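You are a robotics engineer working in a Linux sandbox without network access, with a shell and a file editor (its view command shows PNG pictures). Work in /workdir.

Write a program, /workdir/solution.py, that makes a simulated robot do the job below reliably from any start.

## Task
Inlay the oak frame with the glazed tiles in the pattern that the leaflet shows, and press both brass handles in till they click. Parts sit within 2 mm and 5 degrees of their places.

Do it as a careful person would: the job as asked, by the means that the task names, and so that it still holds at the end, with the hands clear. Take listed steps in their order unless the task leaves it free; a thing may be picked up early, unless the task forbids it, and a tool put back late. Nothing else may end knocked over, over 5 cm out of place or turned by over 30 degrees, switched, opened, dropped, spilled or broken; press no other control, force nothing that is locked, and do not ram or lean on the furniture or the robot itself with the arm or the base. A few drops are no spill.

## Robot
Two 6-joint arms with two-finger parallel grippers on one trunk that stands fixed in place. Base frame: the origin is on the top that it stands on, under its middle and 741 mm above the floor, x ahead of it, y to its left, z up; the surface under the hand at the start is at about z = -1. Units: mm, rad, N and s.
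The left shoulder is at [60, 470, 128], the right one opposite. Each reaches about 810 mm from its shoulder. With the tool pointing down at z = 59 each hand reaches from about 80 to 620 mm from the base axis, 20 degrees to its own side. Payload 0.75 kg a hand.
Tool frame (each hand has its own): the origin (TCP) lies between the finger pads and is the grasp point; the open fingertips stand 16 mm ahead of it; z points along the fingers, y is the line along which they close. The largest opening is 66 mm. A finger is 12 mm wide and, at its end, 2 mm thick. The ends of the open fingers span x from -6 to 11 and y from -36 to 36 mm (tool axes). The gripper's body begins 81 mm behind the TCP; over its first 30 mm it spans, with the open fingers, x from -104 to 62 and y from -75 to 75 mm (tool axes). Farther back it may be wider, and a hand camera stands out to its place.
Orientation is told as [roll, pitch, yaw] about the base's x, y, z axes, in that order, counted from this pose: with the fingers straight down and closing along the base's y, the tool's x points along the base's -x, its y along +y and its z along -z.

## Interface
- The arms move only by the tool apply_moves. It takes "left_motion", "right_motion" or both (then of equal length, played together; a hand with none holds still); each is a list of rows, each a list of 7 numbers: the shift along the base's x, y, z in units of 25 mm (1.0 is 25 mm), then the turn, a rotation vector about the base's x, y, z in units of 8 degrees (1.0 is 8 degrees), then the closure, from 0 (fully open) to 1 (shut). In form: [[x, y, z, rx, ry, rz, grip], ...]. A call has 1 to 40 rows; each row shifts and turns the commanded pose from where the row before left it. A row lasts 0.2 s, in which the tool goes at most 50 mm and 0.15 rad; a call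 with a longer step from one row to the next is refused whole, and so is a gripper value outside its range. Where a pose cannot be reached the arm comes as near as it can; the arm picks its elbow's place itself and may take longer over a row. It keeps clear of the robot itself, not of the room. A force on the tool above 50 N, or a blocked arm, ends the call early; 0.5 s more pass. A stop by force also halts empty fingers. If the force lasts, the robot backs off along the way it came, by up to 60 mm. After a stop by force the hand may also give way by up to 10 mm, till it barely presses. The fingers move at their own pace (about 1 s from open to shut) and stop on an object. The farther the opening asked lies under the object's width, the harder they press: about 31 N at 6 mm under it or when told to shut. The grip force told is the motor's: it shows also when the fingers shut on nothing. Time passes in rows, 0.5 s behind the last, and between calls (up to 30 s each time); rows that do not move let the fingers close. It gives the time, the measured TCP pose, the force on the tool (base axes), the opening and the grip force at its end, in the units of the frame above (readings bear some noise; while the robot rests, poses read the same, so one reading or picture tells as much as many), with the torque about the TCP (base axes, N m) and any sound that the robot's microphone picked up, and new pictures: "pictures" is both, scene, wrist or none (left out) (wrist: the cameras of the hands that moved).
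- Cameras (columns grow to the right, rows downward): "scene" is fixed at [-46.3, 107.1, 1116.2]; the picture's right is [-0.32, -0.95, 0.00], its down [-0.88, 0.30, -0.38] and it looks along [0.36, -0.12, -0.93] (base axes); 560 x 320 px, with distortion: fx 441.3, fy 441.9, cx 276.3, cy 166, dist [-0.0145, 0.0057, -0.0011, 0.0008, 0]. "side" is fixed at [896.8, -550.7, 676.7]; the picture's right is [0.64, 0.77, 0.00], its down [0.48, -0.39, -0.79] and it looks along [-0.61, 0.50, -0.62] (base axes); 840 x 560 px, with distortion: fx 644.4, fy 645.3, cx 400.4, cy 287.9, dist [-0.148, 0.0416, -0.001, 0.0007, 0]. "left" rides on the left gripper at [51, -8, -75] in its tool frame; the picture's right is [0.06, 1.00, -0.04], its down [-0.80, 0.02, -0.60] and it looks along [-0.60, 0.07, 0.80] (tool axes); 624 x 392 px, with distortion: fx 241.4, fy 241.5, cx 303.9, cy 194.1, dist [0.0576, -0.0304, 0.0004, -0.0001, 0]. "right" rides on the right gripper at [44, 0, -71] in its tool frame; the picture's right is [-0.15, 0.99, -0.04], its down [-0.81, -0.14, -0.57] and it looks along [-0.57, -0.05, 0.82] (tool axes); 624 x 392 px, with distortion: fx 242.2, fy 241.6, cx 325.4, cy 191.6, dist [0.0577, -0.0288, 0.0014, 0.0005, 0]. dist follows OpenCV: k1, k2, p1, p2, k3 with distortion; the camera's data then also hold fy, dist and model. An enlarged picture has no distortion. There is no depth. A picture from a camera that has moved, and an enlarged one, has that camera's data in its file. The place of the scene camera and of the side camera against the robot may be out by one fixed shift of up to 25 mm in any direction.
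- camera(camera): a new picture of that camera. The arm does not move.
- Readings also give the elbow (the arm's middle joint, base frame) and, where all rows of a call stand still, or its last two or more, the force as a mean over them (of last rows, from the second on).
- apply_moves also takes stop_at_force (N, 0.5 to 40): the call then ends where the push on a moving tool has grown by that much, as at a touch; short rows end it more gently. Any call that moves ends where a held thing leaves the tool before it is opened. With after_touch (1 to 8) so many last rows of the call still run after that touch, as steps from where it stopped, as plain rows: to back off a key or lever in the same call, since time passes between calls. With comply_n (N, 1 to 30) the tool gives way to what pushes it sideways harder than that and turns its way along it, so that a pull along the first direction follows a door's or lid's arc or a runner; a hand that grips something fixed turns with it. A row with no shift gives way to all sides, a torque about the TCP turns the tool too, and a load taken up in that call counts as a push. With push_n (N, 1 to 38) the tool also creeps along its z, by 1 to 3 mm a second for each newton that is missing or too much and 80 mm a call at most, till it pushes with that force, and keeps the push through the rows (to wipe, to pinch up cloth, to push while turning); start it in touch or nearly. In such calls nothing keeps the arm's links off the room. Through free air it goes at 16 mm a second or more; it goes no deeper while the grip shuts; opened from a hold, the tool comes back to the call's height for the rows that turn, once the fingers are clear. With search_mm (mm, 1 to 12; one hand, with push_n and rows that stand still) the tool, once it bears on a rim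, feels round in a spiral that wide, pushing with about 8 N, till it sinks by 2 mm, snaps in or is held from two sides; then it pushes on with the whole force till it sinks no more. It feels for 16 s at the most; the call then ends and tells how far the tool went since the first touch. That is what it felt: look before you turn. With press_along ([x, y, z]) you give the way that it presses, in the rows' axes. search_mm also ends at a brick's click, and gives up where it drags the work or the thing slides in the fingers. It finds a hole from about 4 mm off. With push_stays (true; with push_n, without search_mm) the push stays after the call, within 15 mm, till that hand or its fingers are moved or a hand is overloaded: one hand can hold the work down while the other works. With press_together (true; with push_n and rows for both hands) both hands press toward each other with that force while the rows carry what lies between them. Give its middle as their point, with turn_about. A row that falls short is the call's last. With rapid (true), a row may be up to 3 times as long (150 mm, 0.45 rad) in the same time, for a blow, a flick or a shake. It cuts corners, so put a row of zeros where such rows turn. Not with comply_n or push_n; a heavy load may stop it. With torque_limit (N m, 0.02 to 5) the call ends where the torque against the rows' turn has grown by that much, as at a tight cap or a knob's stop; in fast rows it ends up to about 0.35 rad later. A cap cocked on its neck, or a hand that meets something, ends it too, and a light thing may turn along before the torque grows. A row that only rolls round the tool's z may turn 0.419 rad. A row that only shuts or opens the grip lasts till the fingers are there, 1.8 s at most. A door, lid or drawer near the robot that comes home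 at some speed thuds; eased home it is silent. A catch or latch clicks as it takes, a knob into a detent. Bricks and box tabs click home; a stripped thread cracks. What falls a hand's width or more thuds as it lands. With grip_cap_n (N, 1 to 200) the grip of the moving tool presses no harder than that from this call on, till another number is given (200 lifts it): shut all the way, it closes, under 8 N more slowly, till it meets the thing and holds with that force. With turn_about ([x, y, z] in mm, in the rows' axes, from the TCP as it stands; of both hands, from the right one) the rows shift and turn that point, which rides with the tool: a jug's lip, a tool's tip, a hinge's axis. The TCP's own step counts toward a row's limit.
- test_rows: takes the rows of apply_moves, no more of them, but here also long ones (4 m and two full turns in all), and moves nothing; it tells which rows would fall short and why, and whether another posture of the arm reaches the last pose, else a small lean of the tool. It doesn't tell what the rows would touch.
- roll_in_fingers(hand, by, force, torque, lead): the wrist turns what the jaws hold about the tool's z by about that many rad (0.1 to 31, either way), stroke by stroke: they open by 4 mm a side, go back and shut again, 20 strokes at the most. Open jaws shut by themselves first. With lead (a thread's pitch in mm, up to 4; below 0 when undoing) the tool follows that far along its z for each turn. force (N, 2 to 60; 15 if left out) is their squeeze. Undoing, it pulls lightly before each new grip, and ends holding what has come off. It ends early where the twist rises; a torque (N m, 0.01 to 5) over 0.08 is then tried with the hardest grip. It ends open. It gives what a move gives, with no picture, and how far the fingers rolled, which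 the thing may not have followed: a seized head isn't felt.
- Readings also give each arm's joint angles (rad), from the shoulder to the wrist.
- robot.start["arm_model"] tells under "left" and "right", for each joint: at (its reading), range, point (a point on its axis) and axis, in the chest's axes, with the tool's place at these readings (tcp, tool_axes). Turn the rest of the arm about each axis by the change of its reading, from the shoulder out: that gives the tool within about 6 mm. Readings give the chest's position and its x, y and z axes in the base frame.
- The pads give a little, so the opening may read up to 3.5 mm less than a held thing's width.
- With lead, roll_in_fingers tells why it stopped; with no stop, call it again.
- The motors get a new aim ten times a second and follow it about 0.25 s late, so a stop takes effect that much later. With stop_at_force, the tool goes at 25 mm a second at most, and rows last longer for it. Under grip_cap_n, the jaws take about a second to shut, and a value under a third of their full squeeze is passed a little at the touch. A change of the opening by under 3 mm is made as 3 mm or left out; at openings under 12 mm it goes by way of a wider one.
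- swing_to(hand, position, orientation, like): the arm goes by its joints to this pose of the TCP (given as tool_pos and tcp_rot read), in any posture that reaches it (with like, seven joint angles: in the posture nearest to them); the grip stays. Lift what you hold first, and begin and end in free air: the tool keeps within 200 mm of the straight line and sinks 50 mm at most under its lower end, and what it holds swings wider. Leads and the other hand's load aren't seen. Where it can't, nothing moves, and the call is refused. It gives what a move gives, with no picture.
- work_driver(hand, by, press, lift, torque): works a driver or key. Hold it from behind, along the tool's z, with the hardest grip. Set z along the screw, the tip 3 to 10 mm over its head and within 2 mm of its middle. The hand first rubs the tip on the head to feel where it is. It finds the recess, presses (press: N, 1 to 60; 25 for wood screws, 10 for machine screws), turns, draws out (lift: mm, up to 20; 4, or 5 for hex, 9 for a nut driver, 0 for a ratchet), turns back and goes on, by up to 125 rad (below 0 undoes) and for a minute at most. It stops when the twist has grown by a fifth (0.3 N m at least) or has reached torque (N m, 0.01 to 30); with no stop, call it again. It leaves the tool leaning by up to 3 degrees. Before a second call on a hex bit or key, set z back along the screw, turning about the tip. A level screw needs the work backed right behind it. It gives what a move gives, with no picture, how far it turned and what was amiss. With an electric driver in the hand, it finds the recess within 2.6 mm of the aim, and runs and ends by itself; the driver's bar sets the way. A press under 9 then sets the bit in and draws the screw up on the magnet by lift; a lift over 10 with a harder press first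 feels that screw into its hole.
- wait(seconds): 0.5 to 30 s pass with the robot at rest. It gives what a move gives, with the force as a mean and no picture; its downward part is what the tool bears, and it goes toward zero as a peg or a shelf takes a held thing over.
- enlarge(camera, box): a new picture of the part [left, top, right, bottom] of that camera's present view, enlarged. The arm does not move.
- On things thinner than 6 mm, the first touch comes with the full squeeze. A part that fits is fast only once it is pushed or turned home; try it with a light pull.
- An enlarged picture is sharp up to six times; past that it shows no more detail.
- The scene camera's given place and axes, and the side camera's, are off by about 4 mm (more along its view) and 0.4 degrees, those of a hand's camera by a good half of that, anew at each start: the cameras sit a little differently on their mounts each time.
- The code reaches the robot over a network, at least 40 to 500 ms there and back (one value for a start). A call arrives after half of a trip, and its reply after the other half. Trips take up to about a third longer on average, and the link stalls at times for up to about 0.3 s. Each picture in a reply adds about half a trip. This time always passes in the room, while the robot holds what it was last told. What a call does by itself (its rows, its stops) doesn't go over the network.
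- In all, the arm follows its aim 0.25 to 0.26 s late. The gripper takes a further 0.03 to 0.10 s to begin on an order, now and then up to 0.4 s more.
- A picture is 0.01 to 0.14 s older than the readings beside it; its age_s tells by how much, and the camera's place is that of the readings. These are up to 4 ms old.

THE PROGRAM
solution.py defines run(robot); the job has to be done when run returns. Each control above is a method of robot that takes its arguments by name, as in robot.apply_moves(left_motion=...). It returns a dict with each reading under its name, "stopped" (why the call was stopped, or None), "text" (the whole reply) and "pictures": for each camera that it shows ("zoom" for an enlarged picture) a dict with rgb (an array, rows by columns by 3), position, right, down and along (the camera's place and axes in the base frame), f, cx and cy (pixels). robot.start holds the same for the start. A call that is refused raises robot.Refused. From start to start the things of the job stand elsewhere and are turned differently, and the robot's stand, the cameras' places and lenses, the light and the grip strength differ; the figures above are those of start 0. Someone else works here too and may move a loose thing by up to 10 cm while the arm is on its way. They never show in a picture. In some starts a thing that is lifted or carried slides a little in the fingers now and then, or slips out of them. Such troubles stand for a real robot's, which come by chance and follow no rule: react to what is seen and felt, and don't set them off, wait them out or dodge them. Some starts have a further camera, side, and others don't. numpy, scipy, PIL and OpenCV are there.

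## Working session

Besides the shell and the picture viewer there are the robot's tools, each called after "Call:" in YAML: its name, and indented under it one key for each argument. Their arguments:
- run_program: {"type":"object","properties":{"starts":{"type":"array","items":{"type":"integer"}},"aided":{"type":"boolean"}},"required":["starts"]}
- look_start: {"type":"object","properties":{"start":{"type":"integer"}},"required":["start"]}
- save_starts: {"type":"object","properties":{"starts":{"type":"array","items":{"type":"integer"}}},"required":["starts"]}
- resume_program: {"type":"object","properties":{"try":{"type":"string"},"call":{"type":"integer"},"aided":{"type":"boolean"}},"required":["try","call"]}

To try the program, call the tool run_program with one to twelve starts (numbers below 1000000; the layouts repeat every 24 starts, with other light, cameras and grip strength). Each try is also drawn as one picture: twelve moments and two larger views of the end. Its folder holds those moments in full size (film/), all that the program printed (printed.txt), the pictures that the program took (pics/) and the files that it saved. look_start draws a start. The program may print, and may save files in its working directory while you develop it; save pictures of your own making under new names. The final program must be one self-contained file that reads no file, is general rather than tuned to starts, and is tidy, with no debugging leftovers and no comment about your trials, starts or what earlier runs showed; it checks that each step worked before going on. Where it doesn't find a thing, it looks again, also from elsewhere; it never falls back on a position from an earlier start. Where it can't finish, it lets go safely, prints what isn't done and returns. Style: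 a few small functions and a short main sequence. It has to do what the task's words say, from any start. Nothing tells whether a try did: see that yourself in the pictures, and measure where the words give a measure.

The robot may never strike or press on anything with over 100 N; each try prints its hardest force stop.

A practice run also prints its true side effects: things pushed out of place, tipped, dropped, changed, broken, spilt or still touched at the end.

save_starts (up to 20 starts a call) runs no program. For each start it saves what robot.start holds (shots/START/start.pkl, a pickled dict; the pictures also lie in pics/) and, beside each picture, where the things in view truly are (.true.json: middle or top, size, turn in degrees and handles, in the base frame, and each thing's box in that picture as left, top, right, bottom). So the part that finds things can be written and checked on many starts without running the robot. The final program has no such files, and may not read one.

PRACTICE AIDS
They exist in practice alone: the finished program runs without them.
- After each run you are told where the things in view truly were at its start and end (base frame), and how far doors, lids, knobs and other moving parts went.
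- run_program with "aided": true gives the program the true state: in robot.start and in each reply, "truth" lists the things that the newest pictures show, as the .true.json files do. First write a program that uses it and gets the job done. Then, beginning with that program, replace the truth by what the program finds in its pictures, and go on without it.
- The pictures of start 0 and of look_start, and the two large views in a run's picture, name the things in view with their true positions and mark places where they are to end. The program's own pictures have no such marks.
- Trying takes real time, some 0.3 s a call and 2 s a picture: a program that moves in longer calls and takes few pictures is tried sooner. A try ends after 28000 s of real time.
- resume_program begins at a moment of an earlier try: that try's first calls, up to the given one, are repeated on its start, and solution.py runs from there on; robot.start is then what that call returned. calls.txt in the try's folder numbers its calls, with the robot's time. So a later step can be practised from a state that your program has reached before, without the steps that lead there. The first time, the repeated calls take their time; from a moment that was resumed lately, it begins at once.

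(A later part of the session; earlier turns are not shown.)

View /workdir/tmp/a.png

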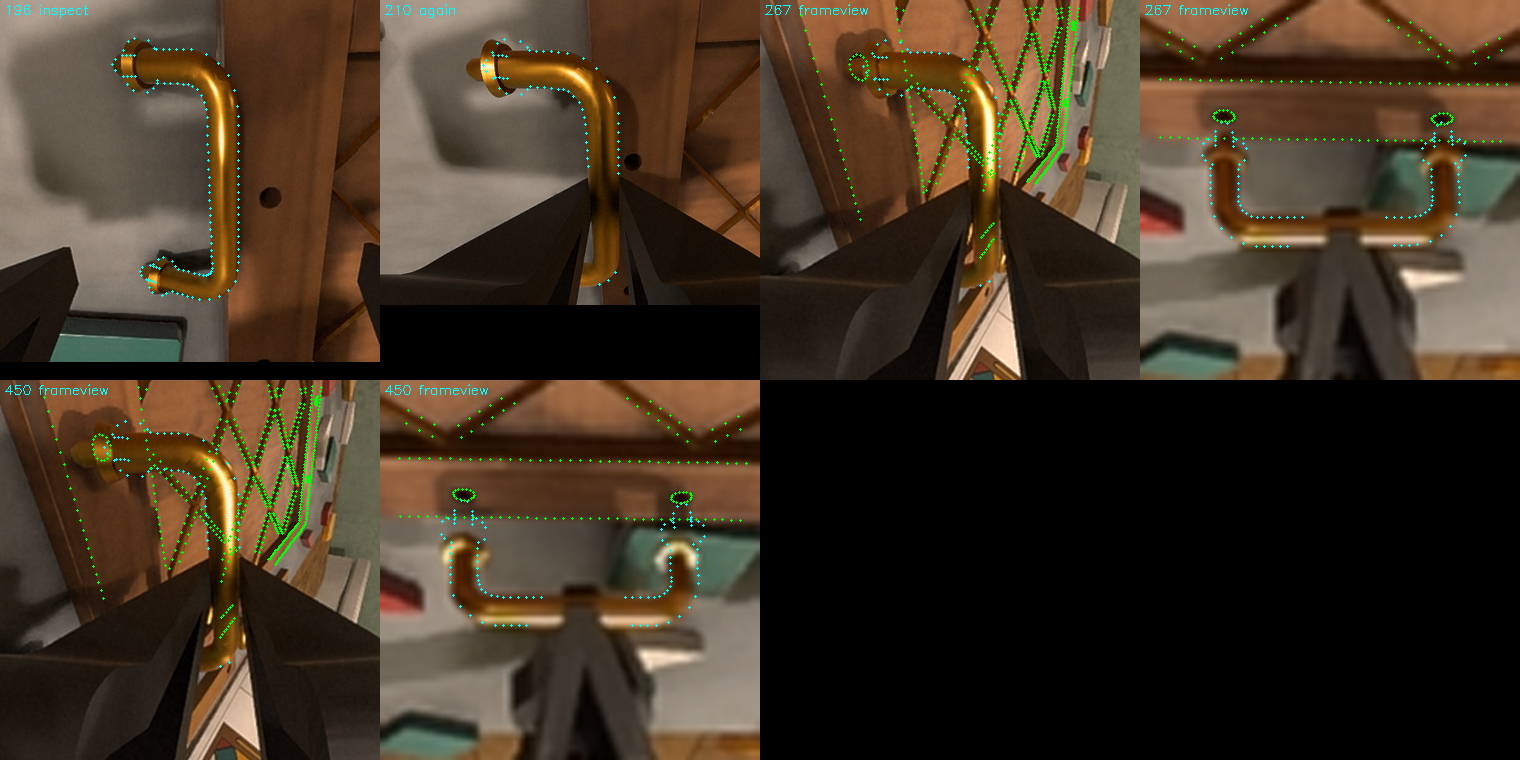

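```bash
cd /workdir && wc -l src/*.py && cat src/00_head.py src/10_shapes.py src/20_vision.py
```

```text
   74 src/00_head.py
  211 src/10_shapes.py
  234 src/20_vision.py
  190 src/30_arm.py
   74 src/40_calib.py
  202 src/50_bench.py
   99 src/60_plan.py
  127 src/70_job.py
  213 src/80_errand.py
 1424 total
"""Inlay the oak frame with the glazed tiles and press both brass handles in.

Lengths are in mm, angles in rad, poses are 4 x 4 matrices in the base frame.
"""
from collections import namedtuple
from itertools import chain, islice, product

import cv2
import numpy as np
from scipy.optimize import least_squares
from scipy.spatial import ConvexHull
from scipy.spatial.transform import Rotation

X, Y, Z = np.eye(3)
DEG = np.pi / 180
inv, norm = np.linalg.inv, np.linalg.norm


class Trouble(Exception):
    """A step did not work out."""


# ---------------------------------------------------------------- poses

def pose(shift=(0, 0, 0), turn=(0, 0, 0)):
    """Pose from a shift and a rotation vector."""
    result = np.eye(4)
    result[:3, :3] = cv2.Rodrigues(np.array(turn, float))[0]
    result[:3, 3] = shift
    return result


def turned(turn):
    return pose(turn=turn)


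def yawed(degrees):
    return turned(degrees * DEG * Z)


def carry(by, points):
    return np.asarray(points, float) @ by[:3, :3].T + by[:3, 3]


def moved(start, change):
    """The pose shifted by change[:3] and turned about its own origin by change[3:]."""
    result = turned(change[3:]) @ start
    result[:3, 3] = start[:3, 3] + change[:3]
    return result


def between(start, end):
    """The change, as `moved` takes it, that leads from one pose to the other."""
    turn = Rotation.from_matrix(end[:3, :3] @ start[:3, :3].T).as_rotvec()
    return np.concatenate([end[:3, 3] - start[:3, 3], turn])


def raised(start, height):
    return pose(height * Z) @ start


def heading(vector):
    return np.arctan2(vector[1], vector[0])


def unit(vectors):
    return vectors / np.maximum(norm(vectors, axis=-1, keepdims=True), 1e-9)


def grid(*axes):
    return np.array(list(product(*axes)), float)


DOWN = turned(np.pi * Y)
# ---------------------------------------------------------------- the kit's shapes

PITCH = 76.0                                    # diagonal of a square pocket
INNER, OUTER = (113.0, 75.1), (146.9, 88.9)     # half sizes of the frame's rim
RIM, BOARD = 8.4, 9.6                           # rim over the frame's floor, floor over the mat
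HOLE = (133.0, 35.0)
RIB = np.array([(-0.9, 0), (-0.9, 2.2), (0, 3.5), (0.9, 2.2), (0.9, 0)])     # cross section
THICK = 13.0                                    # of a tile
TUBE, BAR, PIN = 4.3, 28.0, 8.0                 # a handle's radius, bar over collars, pin length
TIP = np.array([3.9, 0.4, 15])                  # middle of the fingertips in the tool frame


def line(start, end, spacing=3.0, margin=2.0):
    """Samples of a straight edge: rows of point and direction."""
    start, end = np.array(start, float), np.array(end, float)
    length, way = norm(end - start), unit(end - start)
    steps = np.linspace(margin, length - margin, max(2, int(length / spacing)))
    return np.c_[start + np.outer(steps, way), np.tile(way, (len(steps), 1))]


def ring(centre, radius, count=16):
    """Samples of a level circle."""
    angles = np.linspace(0, 2 * np.pi, count, endpoint=False)
    spokes = np.c_[np.cos(angles), np.sin(angles), 0 * angles]
    return np.c_[centre + radius * spokes, np.cross(Z, spokes)]


def sides(outline):
    """Start, end and outward normal of each side of an anticlockwise outline."""
    points = np.c_[outline, np.zeros(len(outline))]
    return [(a, b, np.cross(unit(b - a), Z)) for a, b in zip(points, np.roll(points, -1, 0))]


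def rectangle(half):
    return np.array([(1, 1), (-1, 1), (-1, -1), (1, -1)]) * np.array(half, float)


def pinches(spots):
    """Tool poses, widths and costs of the grasps at these spots, coming down a spot's z and closing along its y."""
    grasps = [(at @ turned(lean * DEG * Y) @ yawed(flip) @ DOWN @ pose(-TIP), width, cost + (lean / 15) ** 2)
              for (at, width, cost), lean, flip in product(spots, range(-32, 33, 8), (0, 180))]
    return map(np.array, zip(*grasps))


class Shape:
    """A body made of convex pieces, each given by its corners."""
    twins = [yawed(0), yawed(180)]      # turns that leave it as it was
    attitudes = [np.eye(4)], []         # how it lies as a rule, and how else it may

    def __init__(self, *pieces):
        self.pieces, self.corners = pieces, np.vstack(pieces)
        self.middle = self.corners.mean(0)
        self.planes = [np.unique(ConvexHull(piece).equations.round(5), axis=0).T for piece in pieces]

    def distance(self, points):
        return np.min([(points @ planes[:3] + planes[3]).max(-1) for planes in self.planes], axis=0)

    def hides(self, points, eye):
        """Which of the points the body keeps from the eye."""
        hidden = False
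        for planes in self.planes:
            outside, nearing = points @ planes[:3] + planes[3] - 0.4, unit(points - eye) @ planes[:3] + 1e-9
            enter = np.where(nearing > 0, outside / nearing, 3).max(1)
            hidden |= enter < np.where(nearing < 0, outside / nearing, 999).min(1)
        return hidden


class Prism(Shape):
    """An upright body on an anticlockwise outline, maybe on a foot and with a bevel round its top."""

    def __init__(self, outline, bottom, top, spacing=3.0, foot=0.0, bevel=0.0):
        super().__init__(np.array([(*corner, height) for corner in outline for height in (bottom, top)]))
        self.sides, self.bottom, self.top = sides(outline), bottom, top
        self.core = np.array([0.6 * top * Z + share * a for a, _, _ in self.sides for share in np.linspace(0.15, 0.78, 8)])
        low, high = bottom + foot, top - bevel
        self.rims = []                  # for each side: upper edge, lower edge, both as one double edge
        for a, b, out in self.sides:
            rim = np.pad(line(a - out * bevel / 2, b - out * bevel / 2, spacing, 2.5), ((0, 0), (0, 1)))
            self.rims.append([rim + (0, 0, z, 0, 0, 0, drop) for z, drop in ((high, 0), (low, 0), (high, low - high))])

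    def edges(self, eye):
        """Samples of the edges seen from the eye. A side that looks narrow gives a double edge."""
        facing = [(eye - a) @ out / norm(eye) for a, _, out in self.sides]
        result = [np.zeros((0, 7))]
        for index, (upper, lower, double) in enumerate(self.rims):
            if facing[index] > 0:
                result += [upper, lower] if facing[index] > 0.45 else [double]
            else:
                result += [upper] * int(eye[2] > self.top) + [lower] * int(eye[2] < self.bottom)
            if facing[index] * facing[index - 1] < 0:
                corner = self.sides[index][0] - unit(self.sides[index][0])
                heights = np.linspace(self.bottom + 4, self.top - 2, int(8 - 8 * unit(eye)[2] ** 2))
                result.append([*corner, *Z, 0] + np.outer(heights, np.eye(7)[2]))
        return np.vstack(result)


class TileShape(Prism):
    """A tile; its origin is on its underside, midway between the places where it is gripped.

    A triangle has its long side along x and its right angle toward +y.
    """
    depth = 5.5                         # how far the fingertips reach down its sides
    play = 0.4, 0.4, 0.4, 0.15 * DEG, 0.15 * DEG, 0.4 * DEG         # doubt about its pose in the fingers

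    def __init__(self, name, width, turns):
        tall = width + 1.2              # a triangle's height with its cut corner
        triangle = np.array([(tall, 0), (0, tall), (-tall, 0)]) - (0, width / 2)
        super().__init__(rectangle([width / 2] * 2) if turns == 4 else triangle, 0, THICK, width / 20, 2.2, 0.4)
        self.name, self.twins = name, [yawed(yaw) for yaw in range(0, 360, 360 // turns)]
        leaning = [turned(35 * DEG * yawed(yaw)[:3, 0]) for yaw in range(0, 360 // turns, 45)]
        self.attitudes = [np.eye(4)], leaning + self.tipped(90)
        spots = [(raised(twin, THICK - self.depth), width, 0) for twin in self.twins[:2]]
        for a, b, out in self.sides:
            at = np.eye(4)
            at[:3] = np.c_[unit(a - b), Z, -out, self.middle + ((a - self.middle) @ out - 11) * out]
            spots.append((at, THICK, 0))
        self.grasps, self.widths, self.costs = pinches(spots)

    def tipped(self, degrees):
        """The attitudes of the tile tipped up so far on each of its sides."""
        return [turned(degrees * DEG * np.cross(Z, out)) for _, _, out in self.sides]


class HandleShape(Shape):
    """A handle; its origin is midway between the collars' undersides, x runs along the bar, z up."""
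    name, depth, play = "handle", 7.0, np.repeat([1.0, 1.5 * DEG], 3)
    attitudes = [turned(96 * DEG * X)], [turned(roll * DEG * X) for roll in (0, 25, 50, 72, 120)]

    def __init__(self):
        tube = (-TUBE, TUBE)
        super().__init__(grid((-34, 34), tube, tube) + BAR * Z,
                         *[grid(tube, tube, (-PIN, BAR)) + x * X for x in (-35, 35)])
        bend = np.linspace(0.1, 1.47, 6)
        half = np.vstack([line((0, 0, BAR), (24, 0, BAR), 2.4, 1.2), line((35, 0, 6), (35, 0, 17), 2, 1),
                          [(24 + 11 * np.sin(a), 0, 17 + 11 * np.cos(a), np.cos(a), 0, -np.sin(a)) for a in bend],
                          line((35, 0, -1), (35, 0, -5.5), 1, 0)])
        self.spine = np.vstack([half, half * (-1, 1, 1, -1, 1, 1)])
        self.radii = np.where(self.spine[:, 2:3] > 0, TUBE, 2.8)
        self.discs = [(np.array((x, 0, z)), ring((x, 0, z), radius, count), face) for x in (-35, 35)
                      for z, radius, count, face in ((0, 6.9, 14, -1), (2.5, 6.9, 14, 1), (-PIN, 1.6, 5, -1))]
        self.corners = np.vstack([self.edges(1000 * way)[::2, :3] for way in (Y, Z, Y - Z, -Y - Z)])
        self.core = self.spine[self.spine[:, 2] > 0, :3]
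        spots = [(pose((x, 0, BAR), roll * DEG * X), abs(x) / 7) for x in (0, -14, 14) for roll in range(-160, 161, 8)]
        spots += [(pose((x, 0, 11), 90 * DEG * Y) @ turned(roll * DEG * X), 6) for x in (-35, 35)
                  for roll in (-106, -90, -74, 74, 90, 106)]
        self.grasps, self.widths, self.costs = pinches([(at @ pose(-self.depth * Z), 2 * TUBE, cost) for at, cost in spots])

    def edges(self, eye):
        aside = self.radii * unit(np.cross(self.spine[:, 3:], eye - self.spine[:, :3]))
        result = [self.spine + side * np.c_[aside, 0 * aside] for side in (-1, 1)]
        for centre, rim, face in self.discs:
            sight = eye - centre
            result.append(rim[((rim[:, :3] - centre) @ sight > 0) != (face * sight[2] > 0)])
        result, spine = np.vstack(result), self.spine[:, :3] - eye
        passing = (spine ** 2).sum(1) - (unit(result[:, :3] - eye) @ spine.T) ** 2
        return result[(passing > 0.7 * self.radii.T ** 2).all(1)]


class FrameShape(Shape):
    """The frame; its origin is the middle of its floor, x runs along its length."""

    def __init__(self):
        inner, outer = sides(rectangle(INNER)), sides(rectangle(OUTER))
        super().__init__(Prism(rectangle(INNER), -BOARD, 0).corners,
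                         *[np.array([corner + z * Z for corner in (*within[:2], *without[:2]) for z in (-BOARD, RIM)])
                           for within, without in zip(inner, outer)])
        self.rim = np.vstack([ring((x, y, RIM), 3.35) for x, y in rectangle(HOLE)]
                             + [line(a + RIM * Z, b + RIM * Z) for a, b, _ in inner + outer])
        self.ribs = [(line(a, b, 5, 6), out) for centre in grid((-1, 0, 1), (-0.5, 0.5))
                     for a, b, out in sides(PITCH * (centre + [(0.5, 0), (0, 0.5), (-0.5, 0), (0, -0.5)]))]
        self.core = grid((-123, 123), range(-80, 81, 10), [RIM])

    def edges(self, eye):
        ribs = []
        for rib, out in self.ribs:
            across = RIB @ (1, (rib[0, :3] - eye) @ out / eye[2])
            ribs += [rib + [*(side * out + height * Z), 0, 0, 0] for side, height in RIB[[across.argmin(), across.argmax()]]]
        ribs = np.vstack(ribs)
        sight = eye - ribs[:, :3]
        at_rim = ribs[:, :2] + sight[:, :2] * (RIM - ribs[:, 2:3]) / sight[:, 2:]
        return np.vstack([self.rim, ribs[(abs(at_rim) + 1 < INNER).all(1)]])


FRAME, HANDLE = FrameShape(), HandleShape()
SQUARE = TileShape("square", 50, 4)
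LARGE = TileShape("large triangle", 32.4, 1)
SMALL = TileShape("small triangle", 21.4, 1)
STRIP = Prism(rectangle((48, 11)), 0, 7.6)      # a handle's wooden holder
MAT = Prism(rectangle((450, 150)), -12, 0, 8)
TABLE = Shape(grid((-2000, 2000), (-2000, 2000), (-500, MAT.bottom)))
LEAFLET = Prism(rectangle((210.5, 150)) + (0, 150), -0.1, 0, 8)
EASEL = Shape(grid((-212, 212), (0, 302), (-200, 0)))       # the leaflet with what is behind it
TRUNK = Shape(*[grid((-140, 166), (y - 108, y + 108), (-20, 8)) for y in (-470, 470)],
              *[Prism(ring((x, y, 0), radius, 8)[:, :2], -20, top).corners for x, y, radius, top in [
                  (0, 0, 60, 75), (0, 0, 30, 250), (60, -470, 78, 200), (60, 470, 78, 200)]])


def facing(x, y, way, z=0):
    return pose((x, y, z), (heading(way) - np.pi / 2) * Z)


SIGNS = list(product((-1, 1), (-1, 1)))
STEPS = [       # the leaflet's steps in their order: colour, shape and places in the frame
    ("red", SQUARE, [facing(38 * x, 0, (1, 1)) for x in (-1, 1)]),
    ("yellow", SQUARE, [facing(0, 38 * y, (1, 1)) for y in (-1, 1)]),
    ("teal", SQUARE, [facing(76 * x, 38 * y, (1, 1)) for x, y in SIGNS]),
    ("white", LARGE, [facing(38 * x, 58 * y, (0, -y)) for x, y in SIGNS]),
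    ("yellow", LARGE, [facing(96 * x, 0, (-x, 0)) for x in (-1, 1)]),
    ("red", SMALL, [facing(103.8 * x, 65.8 * y, (x, y)) for x, y in SIGNS]),
    ("brass", HANDLE, [facing(HOLE[0] * x, 0, (x, 0), RIM) for x in (-1, 1)]),
]
# ---------------------------------------------------------------- fitting shapes to pictures

WAYS = 12       # edge directions told apart in the rough search


def camera_pose(picture):
    axes = np.array([picture["right"], picture["down"], picture["along"]]).T
    return pose(picture["position"], Rotation.from_matrix(axes).as_rotvec())


def gradients(tones):
    """The products xx, yy and xy of a picture's slopes."""
    dx, dy = (cv2.Sobel(tones, cv2.CV_32F, *order) / 8 for order in ((1, 0), (0, 1)))
    return np.array([(dx * dx).sum(2), (dy * dy).sum(2), (dx * dy).sum(2)])


class View:
    """An undistorted picture, where it was taken from, and which pixels are of use."""

    def __init__(self, picture, camera):
        self.rgb, self.camera = picture["rgb"], camera
        self.f, self.centre = picture["f"], np.array([picture["cx"], picture["cy"]]) - 0.5
        self.size = np.array(self.rgb.shape[1::-1])
        logs = np.log(cv2.GaussianBlur(self.rgb.astype(np.float32), (0, 0), 0.8) + 20)
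        self.tones = logs - 0.45 * logs.mean(2, keepdims=True)      # colour counts more than shade
        self.clear = np.zeros(self.rgb.shape[:2], np.uint8)
        self.clear[3:-3, 3:-3] = 1
        self.blockers = []              # things that may stand in front of what is fitted
        self.known = []                 # things that a search is to pass over

    def pixels(self, points):
        local = carry(inv(self.camera), points)
        return self.centre + self.f * local[..., :2] / np.maximum(local[..., 2:], 1)

    def ground(self, pixels, height):
        """Where the pixels' rays meet the level plane at this height."""
        flat = (np.atleast_2d(pixels) - self.centre) / self.f
        rays = np.c_[flat, np.ones(len(flat))] @ self.camera[:3, :3].T
        eye = self.camera[:3, 3]
        return eye + rays * (height - eye[2]) / np.minimum(rays[:, 2:], -1e-3)

    def crop(self, point, radius):
        """The part of the view round a point."""
        pixels = self.pixels(point + radius * grid((-1, 1), (-1, 1), [0]) @ self.camera[:3, :3].T)
        left, top = np.clip(pixels.min(0), 0, self.size - 20).astype(int)
        right, bottom = np.clip(pixels.max(0), (left + 20, top + 20), self.size).astype(int)
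        cx, cy = self.centre + 0.5 - (left, top)
        part = View({"rgb": self.rgb[top:bottom, left:right], "f": self.f, "cx": cx, "cy": cy}, self.camera)
        part.clear &= self.clear[top:bottom, left:right]
        part.known = self.known
        return part

    def cover(self, points):
        """Mask of the points' convex hull."""
        hull = cv2.convexHull(np.clip(self.pixels(points), -9999, 9999).round().astype(np.int32))
        return cv2.fillConvexPoly(np.zeros_like(self.clear), hull, 1)

    def hide(self, points):
        self.clear = self.clear & ~cv2.dilate(self.cover(points), np.ones((5, 5)))

    def unknown(self):
        """Mask of the clear pixels that no known thing accounts for."""
        covers = [self.cover(carry(thing.place, piece)) for thing in self.known for piece in thing.shape.pieces]
        return self.clear & ~cv2.dilate(np.max([0 * self.clear] + covers, axis=0), np.ones((7, 7)))

    def shows(self, pixels):
        columns, rows = np.clip(pixels, 0, self.size - 1).astype(int).T
        return self.clear[rows, columns] > 0

    def tint(self, points):
        """The colour where these points have least glare, as logs of red over green and green over blue."""
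        pixels = self.pixels(points)
        columns, rows = pixels[self.shows(pixels)].astype(int).T
        tints = sorted([np.zeros(2), *-np.diff(self.tones[rows, columns])], key=norm)
        return np.median(tints[len(tints) * 2 // 3:], axis=0)

    def outline(self, shape, place):
        """The shape's edges in this view: points, pixels, normals, and pixels of a second edge close by."""
        edges = shape.edges(carry(inv(place), self.camera[:3, 3]))
        points = carry(place, edges[:, :3])
        pixels = self.pixels(points)
        along = unit(self.pixels(points + 0.1 * edges[:, 3:6] @ place[:3, :3].T) - pixels)
        seconds = self.pixels(points + np.outer(edges[:, 6:].sum(1), place[:3, 2]))
        seen = self.shows(pixels)
        for thing in self.blockers:
            back = inv(thing.place)
            seen &= ~thing.shape.hides(carry(back, points), carry(back, self.camera[:3, 3])) & (thing.distance(points) > 2.9)
        return points[seen], pixels[seen], along[seen, ::-1] * (1, -1), seconds[seen]

    def slopes(self, pixels, normals, steps):
        """How fast the picture changes at these steps along each normal."""
        profile = 0
        for aside in range(-2, 3):
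            starts = pixels + aside * normals[:, ::-1] * (1, -1)
            spots = (starts[:, None] + steps[:, None] * normals[:, None]).astype(np.float32)
            profile = profile + cv2.remap(self.tones, spots, None, cv2.INTER_LINEAR, borderMode=cv2.BORDER_REPLICATE)
        return norm(profile[:, 2:] - profile[:, :-2], axis=2) / 5

    def edge_offsets(self, pixels, normals, seconds, reach):
        """How far along each normal the picture has an edge, and how strong that is."""
        steps = np.arange(-np.ceil(reach) - 1, np.ceil(reach) + 1.1, 0.5)
        slope = self.slopes(pixels, normals, steps)
        second = cv2.dilate(self.slopes(seconds, normals, steps), np.ones((1, 7)))[:, 1:-1]
        before, here, after = slope[:, :-2], slope[:, 1:-1], slope[:, 2:]
        places = steps[2:-2] + 0.25 * (before - after) / np.minimum(before - 2 * here + after, -1e-6)
        peaks = here * (here >= before) * (here > after)
        best = np.arange(len(peaks)), (peaks * second * np.exp(-4 * (steps[2:-2] / reach) ** 2)).argmax(1)
        return places[best].clip(-2 * reach, 2 * reach), peaks[best]

    def edge_maps(self, shrink):
        """For each edge direction, how near such an edge is, in the picture shrunk so much."""
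        tones = cv2.resize(self.tones, None, fx=1 / shrink, fy=1 / shrink, interpolation=cv2.INTER_AREA)
        hidden = cv2.resize(self.unknown().astype(np.float32), tones.shape[1::-1], interpolation=cv2.INTER_AREA) < 0.99
        xx, yy, xy = gradients(tones)
        maps = []
        for angle in np.arange(WAYS) * np.pi / WAYS:
            across = abs(xx * np.cos(angle) ** 2 + yy * np.sin(angle) ** 2 + xy * np.sin(2 * angle))
            strength = np.sqrt(across) - 2 * np.sqrt(abs(xx + yy - across)) - 0.005
            strength = np.tanh(np.maximum(strength, 0) / 0.06).astype(np.float32)
            maps.append(np.where(hidden, 0.2, cv2.GaussianBlur(strength * ~hidden, (0, 0), 1.0)))
        return np.array(maps)


def fit(views, shape, place, reach=3.0, spread=(10.0, 10 * DEG), prior=None):
    """Pull the shape's edges onto the pictures' edges, starting within `reach` mm.

    `spread` tells how far the pose may be from the prior, in shift and turn or for each of
    the six ways. Gives the pose and the share of the edges found, in the direction where it is least.
    """
    prior = place if prior is None else prior
    hold = np.diag(np.repeat(spread, 6 // len(spread)) ** -2.0)
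    for narrowing in (0, 0.2, 0.4, 0.6, 0.8, 1, 1):
        rows = [np.zeros((0, 11))]
        for view in views:
            points, pixels, normals, seconds = view.outline(shape, place)
            if len(points):
                depth = carry(inv(view.camera), points)[:, 2:]
                pull = np.c_[view.f * normals, -(normals * (pixels - view.centre)).sum(1)]
                pull = pull / depth @ view.camera[:3, :3].T
                wide, narrow = np.maximum(2, np.array([reach, 1.1]) * view.f / np.median(depth))
                span = wide * (narrow / wide) ** narrowing
                offsets, strengths = view.edge_offsets(pixels, normals, seconds, span)
                trust = np.minimum(1, strengths / max(0.04, 0.2 * np.quantile(strengths, 0.75))) ** 2
                rows.append(np.c_[np.c_[pull, np.cross(points - place[:3, 3], pull), offsets] / narrow,
                                  trust, np.full(len(trust), span / narrow), normals])
        rows = np.vstack(rows)
        if len(rows) < 12:
            return place, 0.0
        slopes, (offsets, trust, spans), normals, change = rows[:, :6], rows[:, 6:9].T, rows[:, 9:], np.zeros(6)
        back = hold @ between(place, prior)
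        for scales in np.outer(np.geomspace(1, 0.25, 7), spans):
            weighted = slopes.T * trust / (1 + ((offsets - slopes @ change) / scales) ** 2) / (2 * scales) ** 2
            change = np.linalg.solve(weighted @ slopes + hold, weighted @ offsets + back)
        place = moved(place, change)
    found = normals.T * trust * (abs(offsets - slopes @ change) < 0.5) @ normals
    return place, np.linalg.eigvals(found @ inv(normals.T @ normals + 0.5 * np.eye(2))).real.min()


def search(view, shape, guesses, radius, grain=1.5, count=4):
    """Slide each guessed pose sideways by up to `radius` mm; gives the best few."""
    if not guesses:
        return []
    depth = carry(inv(view.camera), guesses[0][:3, 3])[2]
    shrink = max(1.0, grain * view.f / depth)
    span = int(radius * view.f / depth / shrink) + 1
    maps = np.pad(view.edge_maps(shrink), ((0, 0), (span, span + 1), (span, span + 1)), constant_values=0.2)
    windows = np.lib.stride_tricks.sliding_window_view(maps, (2 * span + 1,) * 2, axis=(1, 2))
    results = []
    for guess in guesses:
        _, pixels, normals, _ = view.outline(shape, guess)
        if len(pixels) >= 12:
            ways = np.round(heading(normals.T) * WAYS / np.pi).astype(int) % WAYS
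            columns, rows = ((pixels + 0.5) / shrink).astype(int).T
            thin = slice(None, None, 1 + len(ways) // 150)
            scores = windows[ways[thin], rows[thin], columns[thin]].mean(0)
            row, column = np.unravel_index(scores.argmax(), scores.shape)
            results.append((scores.max(), guess, np.array([column - span, row - span]) * shrink))
    return [pose(view.ground(view.pixels(guess[:3, 3]) + slide, guess[2, 3])[0] - guess[:3, 3]) @ guess
            for _, guess, slide in sorted(results, key=lambda result: -result[0])[:count]]


def best_fit(views, shape, guesses, **options):
    fits = [fit(views, shape, guess, **options) for guess in guesses]
    return max(fits, key=lambda result: result[1], default=(None, 0.0))


def track(views, shape, place, spread):
    """Fit a part that should be near this place, unless it has plainly shifted."""
    near, found = fit(views, shape, place, 3, spread)
    free, better = fit(views, shape, place, 6, (5, 10 * DEG))
    print('      track', round(found, 2), round(better, 2), d6(near, free)) if better > found + 0.1 else 0 #DEV
    if max(found, better) < 0.35:
        raise Trouble(f"the {shape.name} was lost from sight")
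    return (free, True) if better > found + 0.2 else (near, False)


class Camera:
    """One of the robot's cameras; all its pictures are taken enlarged, so without distortion."""

    def __init__(self, robot, name):
        self.robot, self.name = robot, name
        self.whole = robot.camera(camera=name)["pictures"][name]

    def enlarge(self, middle, half):
        box = np.r_[middle - half, middle + half].round().tolist()
        return self.robot.enlarge(camera=self.name, box=box)["pictures"]["zoom"]

    def look(self, camera, points=None, margin=0.0):
        """A view from the pose `camera` that takes in the points, or else all there is."""
        whole = View(self.whole, camera)
        middle, half = whole.size / 2, whole.size / 2
        if points is not None:
            around = np.reshape(points, (-1, 1, 3)) + margin * np.vstack([np.eye(3), -np.eye(3)])
            pixels = np.clip(whole.pixels(around.reshape(-1, 3)), 0, whole.size)
            half = half * np.clip((np.ptp(pixels, axis=0) / whole.size).max(), 1 / 6, 1)
            middle = np.clip((pixels.min(0) + pixels.max(0)) / 2, half, whole.size - half)
        return View(self.enlarge(middle, half), camera)

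    def scan(self, camera, parts):
        """One large view, put together from parts x parts enlarged pictures."""
        size = np.array(self.whole["rgb"].shape[1::-1])
        rough, half = self.enlarge(size / 2, size / 2), 0.53 * size / parts
        whole = {key: parts * rough[key] for key in ("f", "cx", "cy")}
        whole["rgb"] = cv2.resize(rough["rgb"], None, fx=parts, fy=parts)
        for middle in grid(*np.linspace(half, size - half, parts).T):
            piece = self.enlarge(middle, half)
            scale = whole["f"] / piece["f"]
            shift = [whole[key] - 0.5 - scale * (piece[key] - 0.5) for key in ("cx", "cy")]
            piece = cv2.cvtColor(piece["rgb"], cv2.COLOR_RGB2RGBA)
            piece = cv2.warpAffine(piece, np.c_[scale * np.eye(2), shift], whole["rgb"].shape[1::-1])
            inside = piece[..., 3] == 255
            gain = np.median((whole["rgb"][inside] + 1.0) / (piece[inside, :3] + 1.0), axis=0)
            whole["rgb"][inside] = np.minimum(gain * piece[inside, :3], 255)
        return View(whole, camera)
```

```bash
cd /workdir && cat src/30_arm.py src/40_calib.py
```

```text
# ---------------------------------------------------------------- the arms

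JOINTS = [0, 1, 3, 4, 5, 6]             # the readings that belong to real joints
TICK = 0.001 #DEV
KINK = 0.196                            # the elbow's reading with the arm stretched
OPEN = 66.0
BODY = [grid((-35, 0, 35), (-75, -38, 0, 38, 75), (-81, -125)),        # rails
        grid((-104, -75, -45), (-25, 0, 25), (-81, -110, -145)),       # bracket
        grid((40, 62), (-22, 22), (-62, -100)),                        # camera
        grid((-40, 40), (-40, 40), (-160, -200, -240))]                # wrist


def fingers(opening):
    """Points on each of the two fingers in the tool frame, for one opening or several."""
    x, y, back = grid((-1, 0, 1), (0, 1), (0, 4, 10, 20, 35, 60)).T
    finger = np.c_[x * (5 + 0.23 * back), y * (2 + 0.4 * back), -back] + np.multiply.outer(opening, [Y / 2])
    return [TIP + finger * (1, side, 1) for side in (-1, 1)]


class Arm:
    """An arm with its camera. Its poses are true ones, corrected by `zero` and `mount`."""

    def __init__(self, robot, name):
        self.robot, self.name, self.side = robot, name, 1 if name == "left" else -1
        model = robot.start["arm_model"][name]
        links = np.diff([model["point"][index] for index in (1, 3, 5)] + [model["tcp"]], axis=0)
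        self.shoulder, self.lengths = model["point"][1] + np.round(robot.start["chest position"]), norm(links, axis=1)
        self.signs = np.where([1, 0, 0, 1, 0, 1], np.sign(model["axis"][0][2]), 1)
        self.range = np.array(model["range"])[JOINTS]
        self.range[2, 0] = KINK + 0.05
        self.zero = np.zeros(6)         # true joint angles less their readings
        self.camera = Camera(robot, name)
        self.read(robot.wait(seconds=0.5))
        self.mount = inv(self.pose) @ camera_pose(self.camera.whole)
        self.opening = self.width
        self.aim = None                 # joint angles of the commanded pose, where known

    def read(self, reply):
        """Take the joint angles from the tool's pose, which is told more finely than they are."""
        turn = Rotation.from_euler("xyz", reply[self.name + "_tcp_rot"]).as_rotvec()
        self.joints = self.solve(pose(reply[self.name + "_tool_pos"], turn) @ DOWN)[0][0] + self.zero
        self.width = reply[self.name + "_width"]
        self.force = np.array(reply[self.name + "_wrist_force"])

    def chain(self, joints):
        """The tool's pose at these true joint angles."""
        (waist, shoulder, elbow, twist, bend, roll), (upper, fore, hand) = joints * self.signs, self.lengths
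        return (pose(self.shoulder, waist * Z) @ turned((shoulder + KINK) * Y) @ pose(upper * Z, (elbow - KINK) * Y)
                @ pose(fore * Z, twist * Z) @ turned(bend * Y) @ pose(hand * Z, roll * Z))

    def pose_at(self, joints):
        return self.chain(joints + self.zero)

    @property
    def pose(self):
        return self.pose_at(self.joints)

    def solve(self, goals):
        """For each goal the joint readings that put the tool there, and how far they keep from their limits."""
        goals, (upper, fore, hand) = np.reshape(goals, (-1, 4, 4)), self.lengths
        wrist = goals[:, :3, 3] - hand * goals[:, :3, 2] - self.shoulder
        elbow = np.arccos((((wrist ** 2).sum(1) - upper ** 2 - fore ** 2) / (2 * upper * fore)).clip(-1, 1))
        shoulder = np.arccos(unit(wrist)[:, 2]) - np.arctan2(fore * np.sin(elbow), upper + fore * np.cos(elbow))
        turn = (Rotation.from_euler("ZY", np.c_[heading(wrist.T), shoulder + elbow]).inv().as_matrix() @ goals[:, :3, :3]).T
        joints = np.c_[heading(wrist.T), shoulder - KINK, elbow + KINK, heading(turn[2]), np.arccos(turn[2, 2].clip(-1, 1)),
                       np.arctan2(turn[1, 2], -turn[0, 2])] * self.signs - self.zero
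        return joints, np.c_[joints - self.range[:, 0], self.range[:, 1] - joints, joints[:, 4] - 0.2].min(1)

    def reaches(self, goals):
        return self.solve(goals)[1] > 0.15

    def anchor(self):
        """Make the commanded pose known by commanding the pose that the arm has."""
        self.aim = self.joints - self.sag(self.joints)
        tool = self.chain(self.aim)
        angles = Rotation.from_matrix((tool @ DOWN)[:3, :3]).as_euler("xyz")
        self.read(self.robot.swing_to(hand=self.name, position=tool[:3, 3].tolist(), orientation=angles.tolist(),
                                      like=np.insert(self.aim, 2, 0).tolist()))

    def sag(self, joints, way=0):
        """How far weight and friction keep the joints from their aim as they move this way."""
        load = 5.7 * np.sin(joints[1] + KINK) + 3.3 * np.sin(joints[1] + joints[2])      # N m at the shoulder
        return (np.array([0, 3 * load, 6.5, 0, 1, 0]) - way * np.array([2.4, 5 + 1.5 * abs(load), 7.5, 3.3, 4, 3.2])) / 1000

    def rows(self, aims, start):
        tools = [self.chain(joints) for joints in [start, *aims]]
        closure = float(np.clip(1 - self.opening / OPEN, 0, 1))
        return [(between(a, b) / np.repeat([25, 8 * DEG], 3)).tolist() + [closure] for a, b in zip(tools, tools[1:])]

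    def send(self, aims, **options):
        """Command these joint aims one after the other; gives the last reply."""
        for first in range(0, len(aims), 40):
            batch = aims[first:first + 40]
            reply = self.robot.apply_moves(**{self.name + "_motion": self.rows(batch, self.aim)}, **options)
            self.read(reply)
            self.aim = batch[-1]
            if reply["stopped"]:
                raise Trouble(f"the {self.name} arm was stopped: {reply['stopped']}")
        return reply

    def follow(self, path):
        """Take the joints along the path, each aimed so far ahead that it does move."""
        steps = np.diff([self.joints, *path], axis=0)
        ways = np.sign(steps) * (abs(steps) > 3e-4)
        taut = [self.joints - self.sag(self.joints, 0.6 * ways[0])] * (len(path) > 1)
        self.send(self.paced(taut + [joints - self.sag(joints, way) for joints, way in zip(path, ways)]))
        if abs(self.joints - path[-1]).max() > 0.12:
            raise Trouble(f"the {self.name} arm fell short")

    def paced(self, aims):
        """The aims with more put in between where a step would be too long for a row."""
        result = []
        for start, end in zip([self.aim, *aims], aims):
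            change = between(self.chain(start), self.chain(end))
            steps = int(max(norm(change[:3]) / 46, norm(change[3:]) / 0.146)) + 1
            result += list(np.linspace(start, end, steps + 1)[1:])
        return result

    def path(self, goals):
        joints, margins = self.solve(goals)
        if margins.min() < 0.02:
            raise Trouble(f"out of the {self.name} arm's reach")
        return list(joints)

    def straight(self, start, goal, stride=25.0):
        """Joint path along a straight line, `stride` mm a row."""
        change = between(start, goal)
        steps = int(max(norm(change[:3]) / stride, norm(change[3:]) / 0.12)) + 1
        return self.path([moved(start, change * (step + 1) / steps) for step in range(steps)])

    def move(self, goal, stride=10.0):
        self.follow(self.straight(self.pose, goal, stride))

    def route(self, goal, height):
        """Joint path up to `height` at least, across with the wrist on a straight line, and down to the goal."""
        start, end = ends = [raised(tool, max(0, height - tool[2, 3])) for tool in (self.pose, goal)]
        first, last = self.path(ends)
        tools = [self.pose_at(joints) for joints in np.linspace(first, last, 7)]
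        swing = 6 * max(norm(between(a, b)[3:]) for a, b in zip(tools, tools[1:]))
        tools = []
        for share in np.linspace(0, 1, int(max(norm((end - start)[:3, 3]) / 40, swing / 0.135)) + 2)[1:]:
            tool, blend = self.pose_at(first + share * (last - first)), start + share * (end - start)
            wrist = (blend[:3, 3] - self.lengths[2] * blend[:3, 2] - self.shoulder)[:2]
            wrist += unit(wrist) * max(0, 230 - norm(wrist)) * np.sin(share * np.pi)
            tool[:3, 3] = *(self.shoulder[:2] + wrist + self.lengths[2] * tool[:2, 2]), blend[2, 3]
            tools.append(tool)
        return (self.straight(self.pose, start) * int(height > self.pose[2, 3]) + self.path(tools)
                + self.straight(end, goal) * int(height > goal[2, 3]))

    def travel(self, goal, height):
        self.follow(self.route(goal, height))

    def settle(self, goal, within, tries=15):
        """Bring the tool to rest at the goal, if it can be; the wrist alone takes out the last sideways error."""
        extra = np.zeros(6)
        for left in range(tries, -1, -1):
            error, before = between(np.eye(4), inv(self.pose) @ goal), self.joints
            level = abs(error[2]) < within + 0.4 and norm(error[3:5]) < DEG
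            there = level and norm(error[:2]) < within and abs(error[5]) < within * DEG
            if there or not left:
                return there
            swing = np.cross(Z, error[:3]) / self.lengths[2] + error[5] * Z
            swung = self.pose @ pose(-self.lengths[2] * Z, swing) @ pose(self.lengths[2] * Z)
            change = self.path([swung if level and before[4] > 0.5 else goal])[0] - before
            change *= abs(change) > 0.001
            self.send(self.paced([before + change + extra - self.sag(before, 0.9 * np.sign(change))]))
            extra = np.clip(extra + 0.15 * (before + change - self.joints), -0.005, 0.005)

    def yielding(self, force):
        """How far the joints have to be aimed beyond where they are for the tool to push with this force."""
        levers = [(self.pose_at(self.joints + turn) - self.pose)[:3, 3] for turn in np.eye(6) / 1000]
        return np.array([3, 3, 3, 8, 8, 0]) / 1000 * (levers @ force)

    def grip(self, opening):
        """Open or shut the fingers to this opening and wait till they are there."""
        self.opening = opening
        return self.send([self.aim] * 2)

    def look(self, points=None, margin=0.0):
        return self.masked(self.camera.look(self.pose @ self.mount, points, margin))

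    def masked(self, view, pieces=()):
        for piece in [*fingers(self.width), *pieces]:
            view.hide(carry(self.pose, np.vstack([piece + shift for shift in grid(*[(-0.7, 0.7)] * 3)])))
        return view

    def park(self):
        spot = pose((190, self.side * 680, 200), self.side * Z) @ DOWN
        if norm(between(self.pose, spot)[:3]) > 30:
            self.travel(spot, 150)
# ---------------------------------------------------------------- calibration on the frame

def find_frame(scene):
    """The frame's pose as the scene camera sees it from its given place."""
    middle = np.array([330.0, 0, 20])
    view = scene.look(camera_pose(scene.whole), middle + grid((-190, 190), (-290, 290), [0]))
    guesses = [pose(middle + rise * Z, yaw * DEG * Z) for yaw in range(60, 121, 2) for rise in (-20, 20)]
    place, found = best_fit([view], FRAME, search(view, FRAME, guesses, 150, 2), reach=10, spread=(50, DEG))
    if found < 0.5:
        raise Trouble("the frame was not found")
    view = scene.look(view.camera, carry(place, FRAME.corners), 10)
    return fit([view], FRAME, place, 4, (30, 30, 30, 0.2 * DEG, 0.2 * DEG, DEG),
               pose(place[:3, 3], heading(place[:, 0]) * Z))[0]


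def sight_frame(view, frame):
    """The frame's pose in the camera's own axes, where the camera may be some degrees out."""
    maps = view.edge_maps(2)
    turns = Rotation.from_rotvec(grid(np.arange(-9, 9.1, 0.6), np.arange(-9, 9.1, 0.6), np.arange(-9, 9.1, 1.5)) * DEG)
    guesses = []
    for shift in 14 * np.vstack([0 * Z, np.eye(3), -np.eye(3)]):
        points, _, normals, _ = view.outline(FRAME, pose(shift) @ frame)
        thin = slice(None, None, 1 + len(points) // 150)
        ways = np.round(heading(normals[thin].T) * WAYS / np.pi).astype(int) % WAYS
        local = carry(inv(view.camera), points[thin]) @ turns.inv().as_matrix()
        pixels = (view.centre + view.f * local[..., :2] / local[..., 2:]) / 2
        pixels = np.clip(pixels, 0, view.size // 2 - 1).astype(int)
        best = turns[maps[ways, pixels[..., 1], pixels[..., 0]].sum(1).argmax()]
        guesses.append(view.camera @ turned(best.as_rotvec()) @ inv(view.camera) @ pose(shift) @ frame)
    place, found = best_fit([view], FRAME, guesses, reach=7, spread=(50, 20 * DEG))
    return inv(view.camera) @ place if found > 0.5 else None


def adjust(arms, mounts, sightings, frame):
    """Fit joint zeros, camera mounts and the frame's pose to the sightings; gives that pose."""
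    spread = np.r_[np.tile(np.r_[np.array([1, 1, 1, 3, 3, 3]) * DEG, [2.5] * 3, [0.3 * DEG] * 3], 2), 20, 20, 20, DEG]

    def errors(values):
        for arm, mount, own in zip(arms, mounts, (values * spread)[:24].reshape(2, 12)):
            arm.zero, arm.mount = own[:6], moved(mount, own[6:])
        place = moved(frame, np.insert((values * spread)[24:], 3, (0, 0)))
        misses = [between(arm.pose_at(joints) @ arm.mount @ seen, place) / np.repeat([0.4, 0.15 * DEG], 3)
                  for arm, joints, seen in sightings]
        return np.concatenate([values, *misses])

    values = least_squares(errors, np.zeros(len(spread)), loss="soft_l1", f_scale=2, max_nfev=25).x
    print('   rms',errors(values)[28:].reshape(-1,6).std(0).round(2),(values*spread)[24:].round(2)) #DEV
    errors(values)
    return moved(frame, np.insert((values * spread)[24:], 3, (0, 0)))


def calibrate(arms, frame):
    """Let both hands view the frame in several postures, to learn where they truly are."""
    mounts, sightings = [arm.mount for arm in arms], []
    rough = frame = pose(frame[:3, 3], heading(frame[:, 0]) * Z)
    for arm in arms:
        # distance, offset to the arm's side, then yaw, pitch and roll in degrees
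        for distance, aside, yaw, pitch, roll in [
                (170, 50, 70, -10, 0), (130, 40, 0, 0, 0), (110, 50, -40, 10, 20), (120, 40, 20, 0, 35),
                (110, 30, 90, -30, 0), (70, 60, 100, 5, 0), (110, 60, 130, 0, -25), (70, 70, 180, 0, 0)]:
            target = frame[:3, 3] + arm.side * aside * Y
            tool = pose(target, -arm.side * yaw * DEG * Z) @ turned(np.array([-arm.side * roll, pitch, 0]) * DEG)
            tool = tool @ DOWN @ pose(-distance * Z)
            if arm.reaches(tool):
                arm.travel(tool, 0)
                seen = sight_frame(arm.look(), frame)
                print(arm.name,distance,yaw,seen is not None,between(arm.pose,tool).round(2)) #DEV
                if seen is not None:
                    sightings.append((arm, arm.joints, seen))
                    frame = adjust(arms, mounts, sightings, rough)
        arm.park()
        if sum(sighting[0] is arm for sighting in sightings) < 4:
            raise Trouble(f"the {arm.name} hand does not see the frame")
    return frame
```

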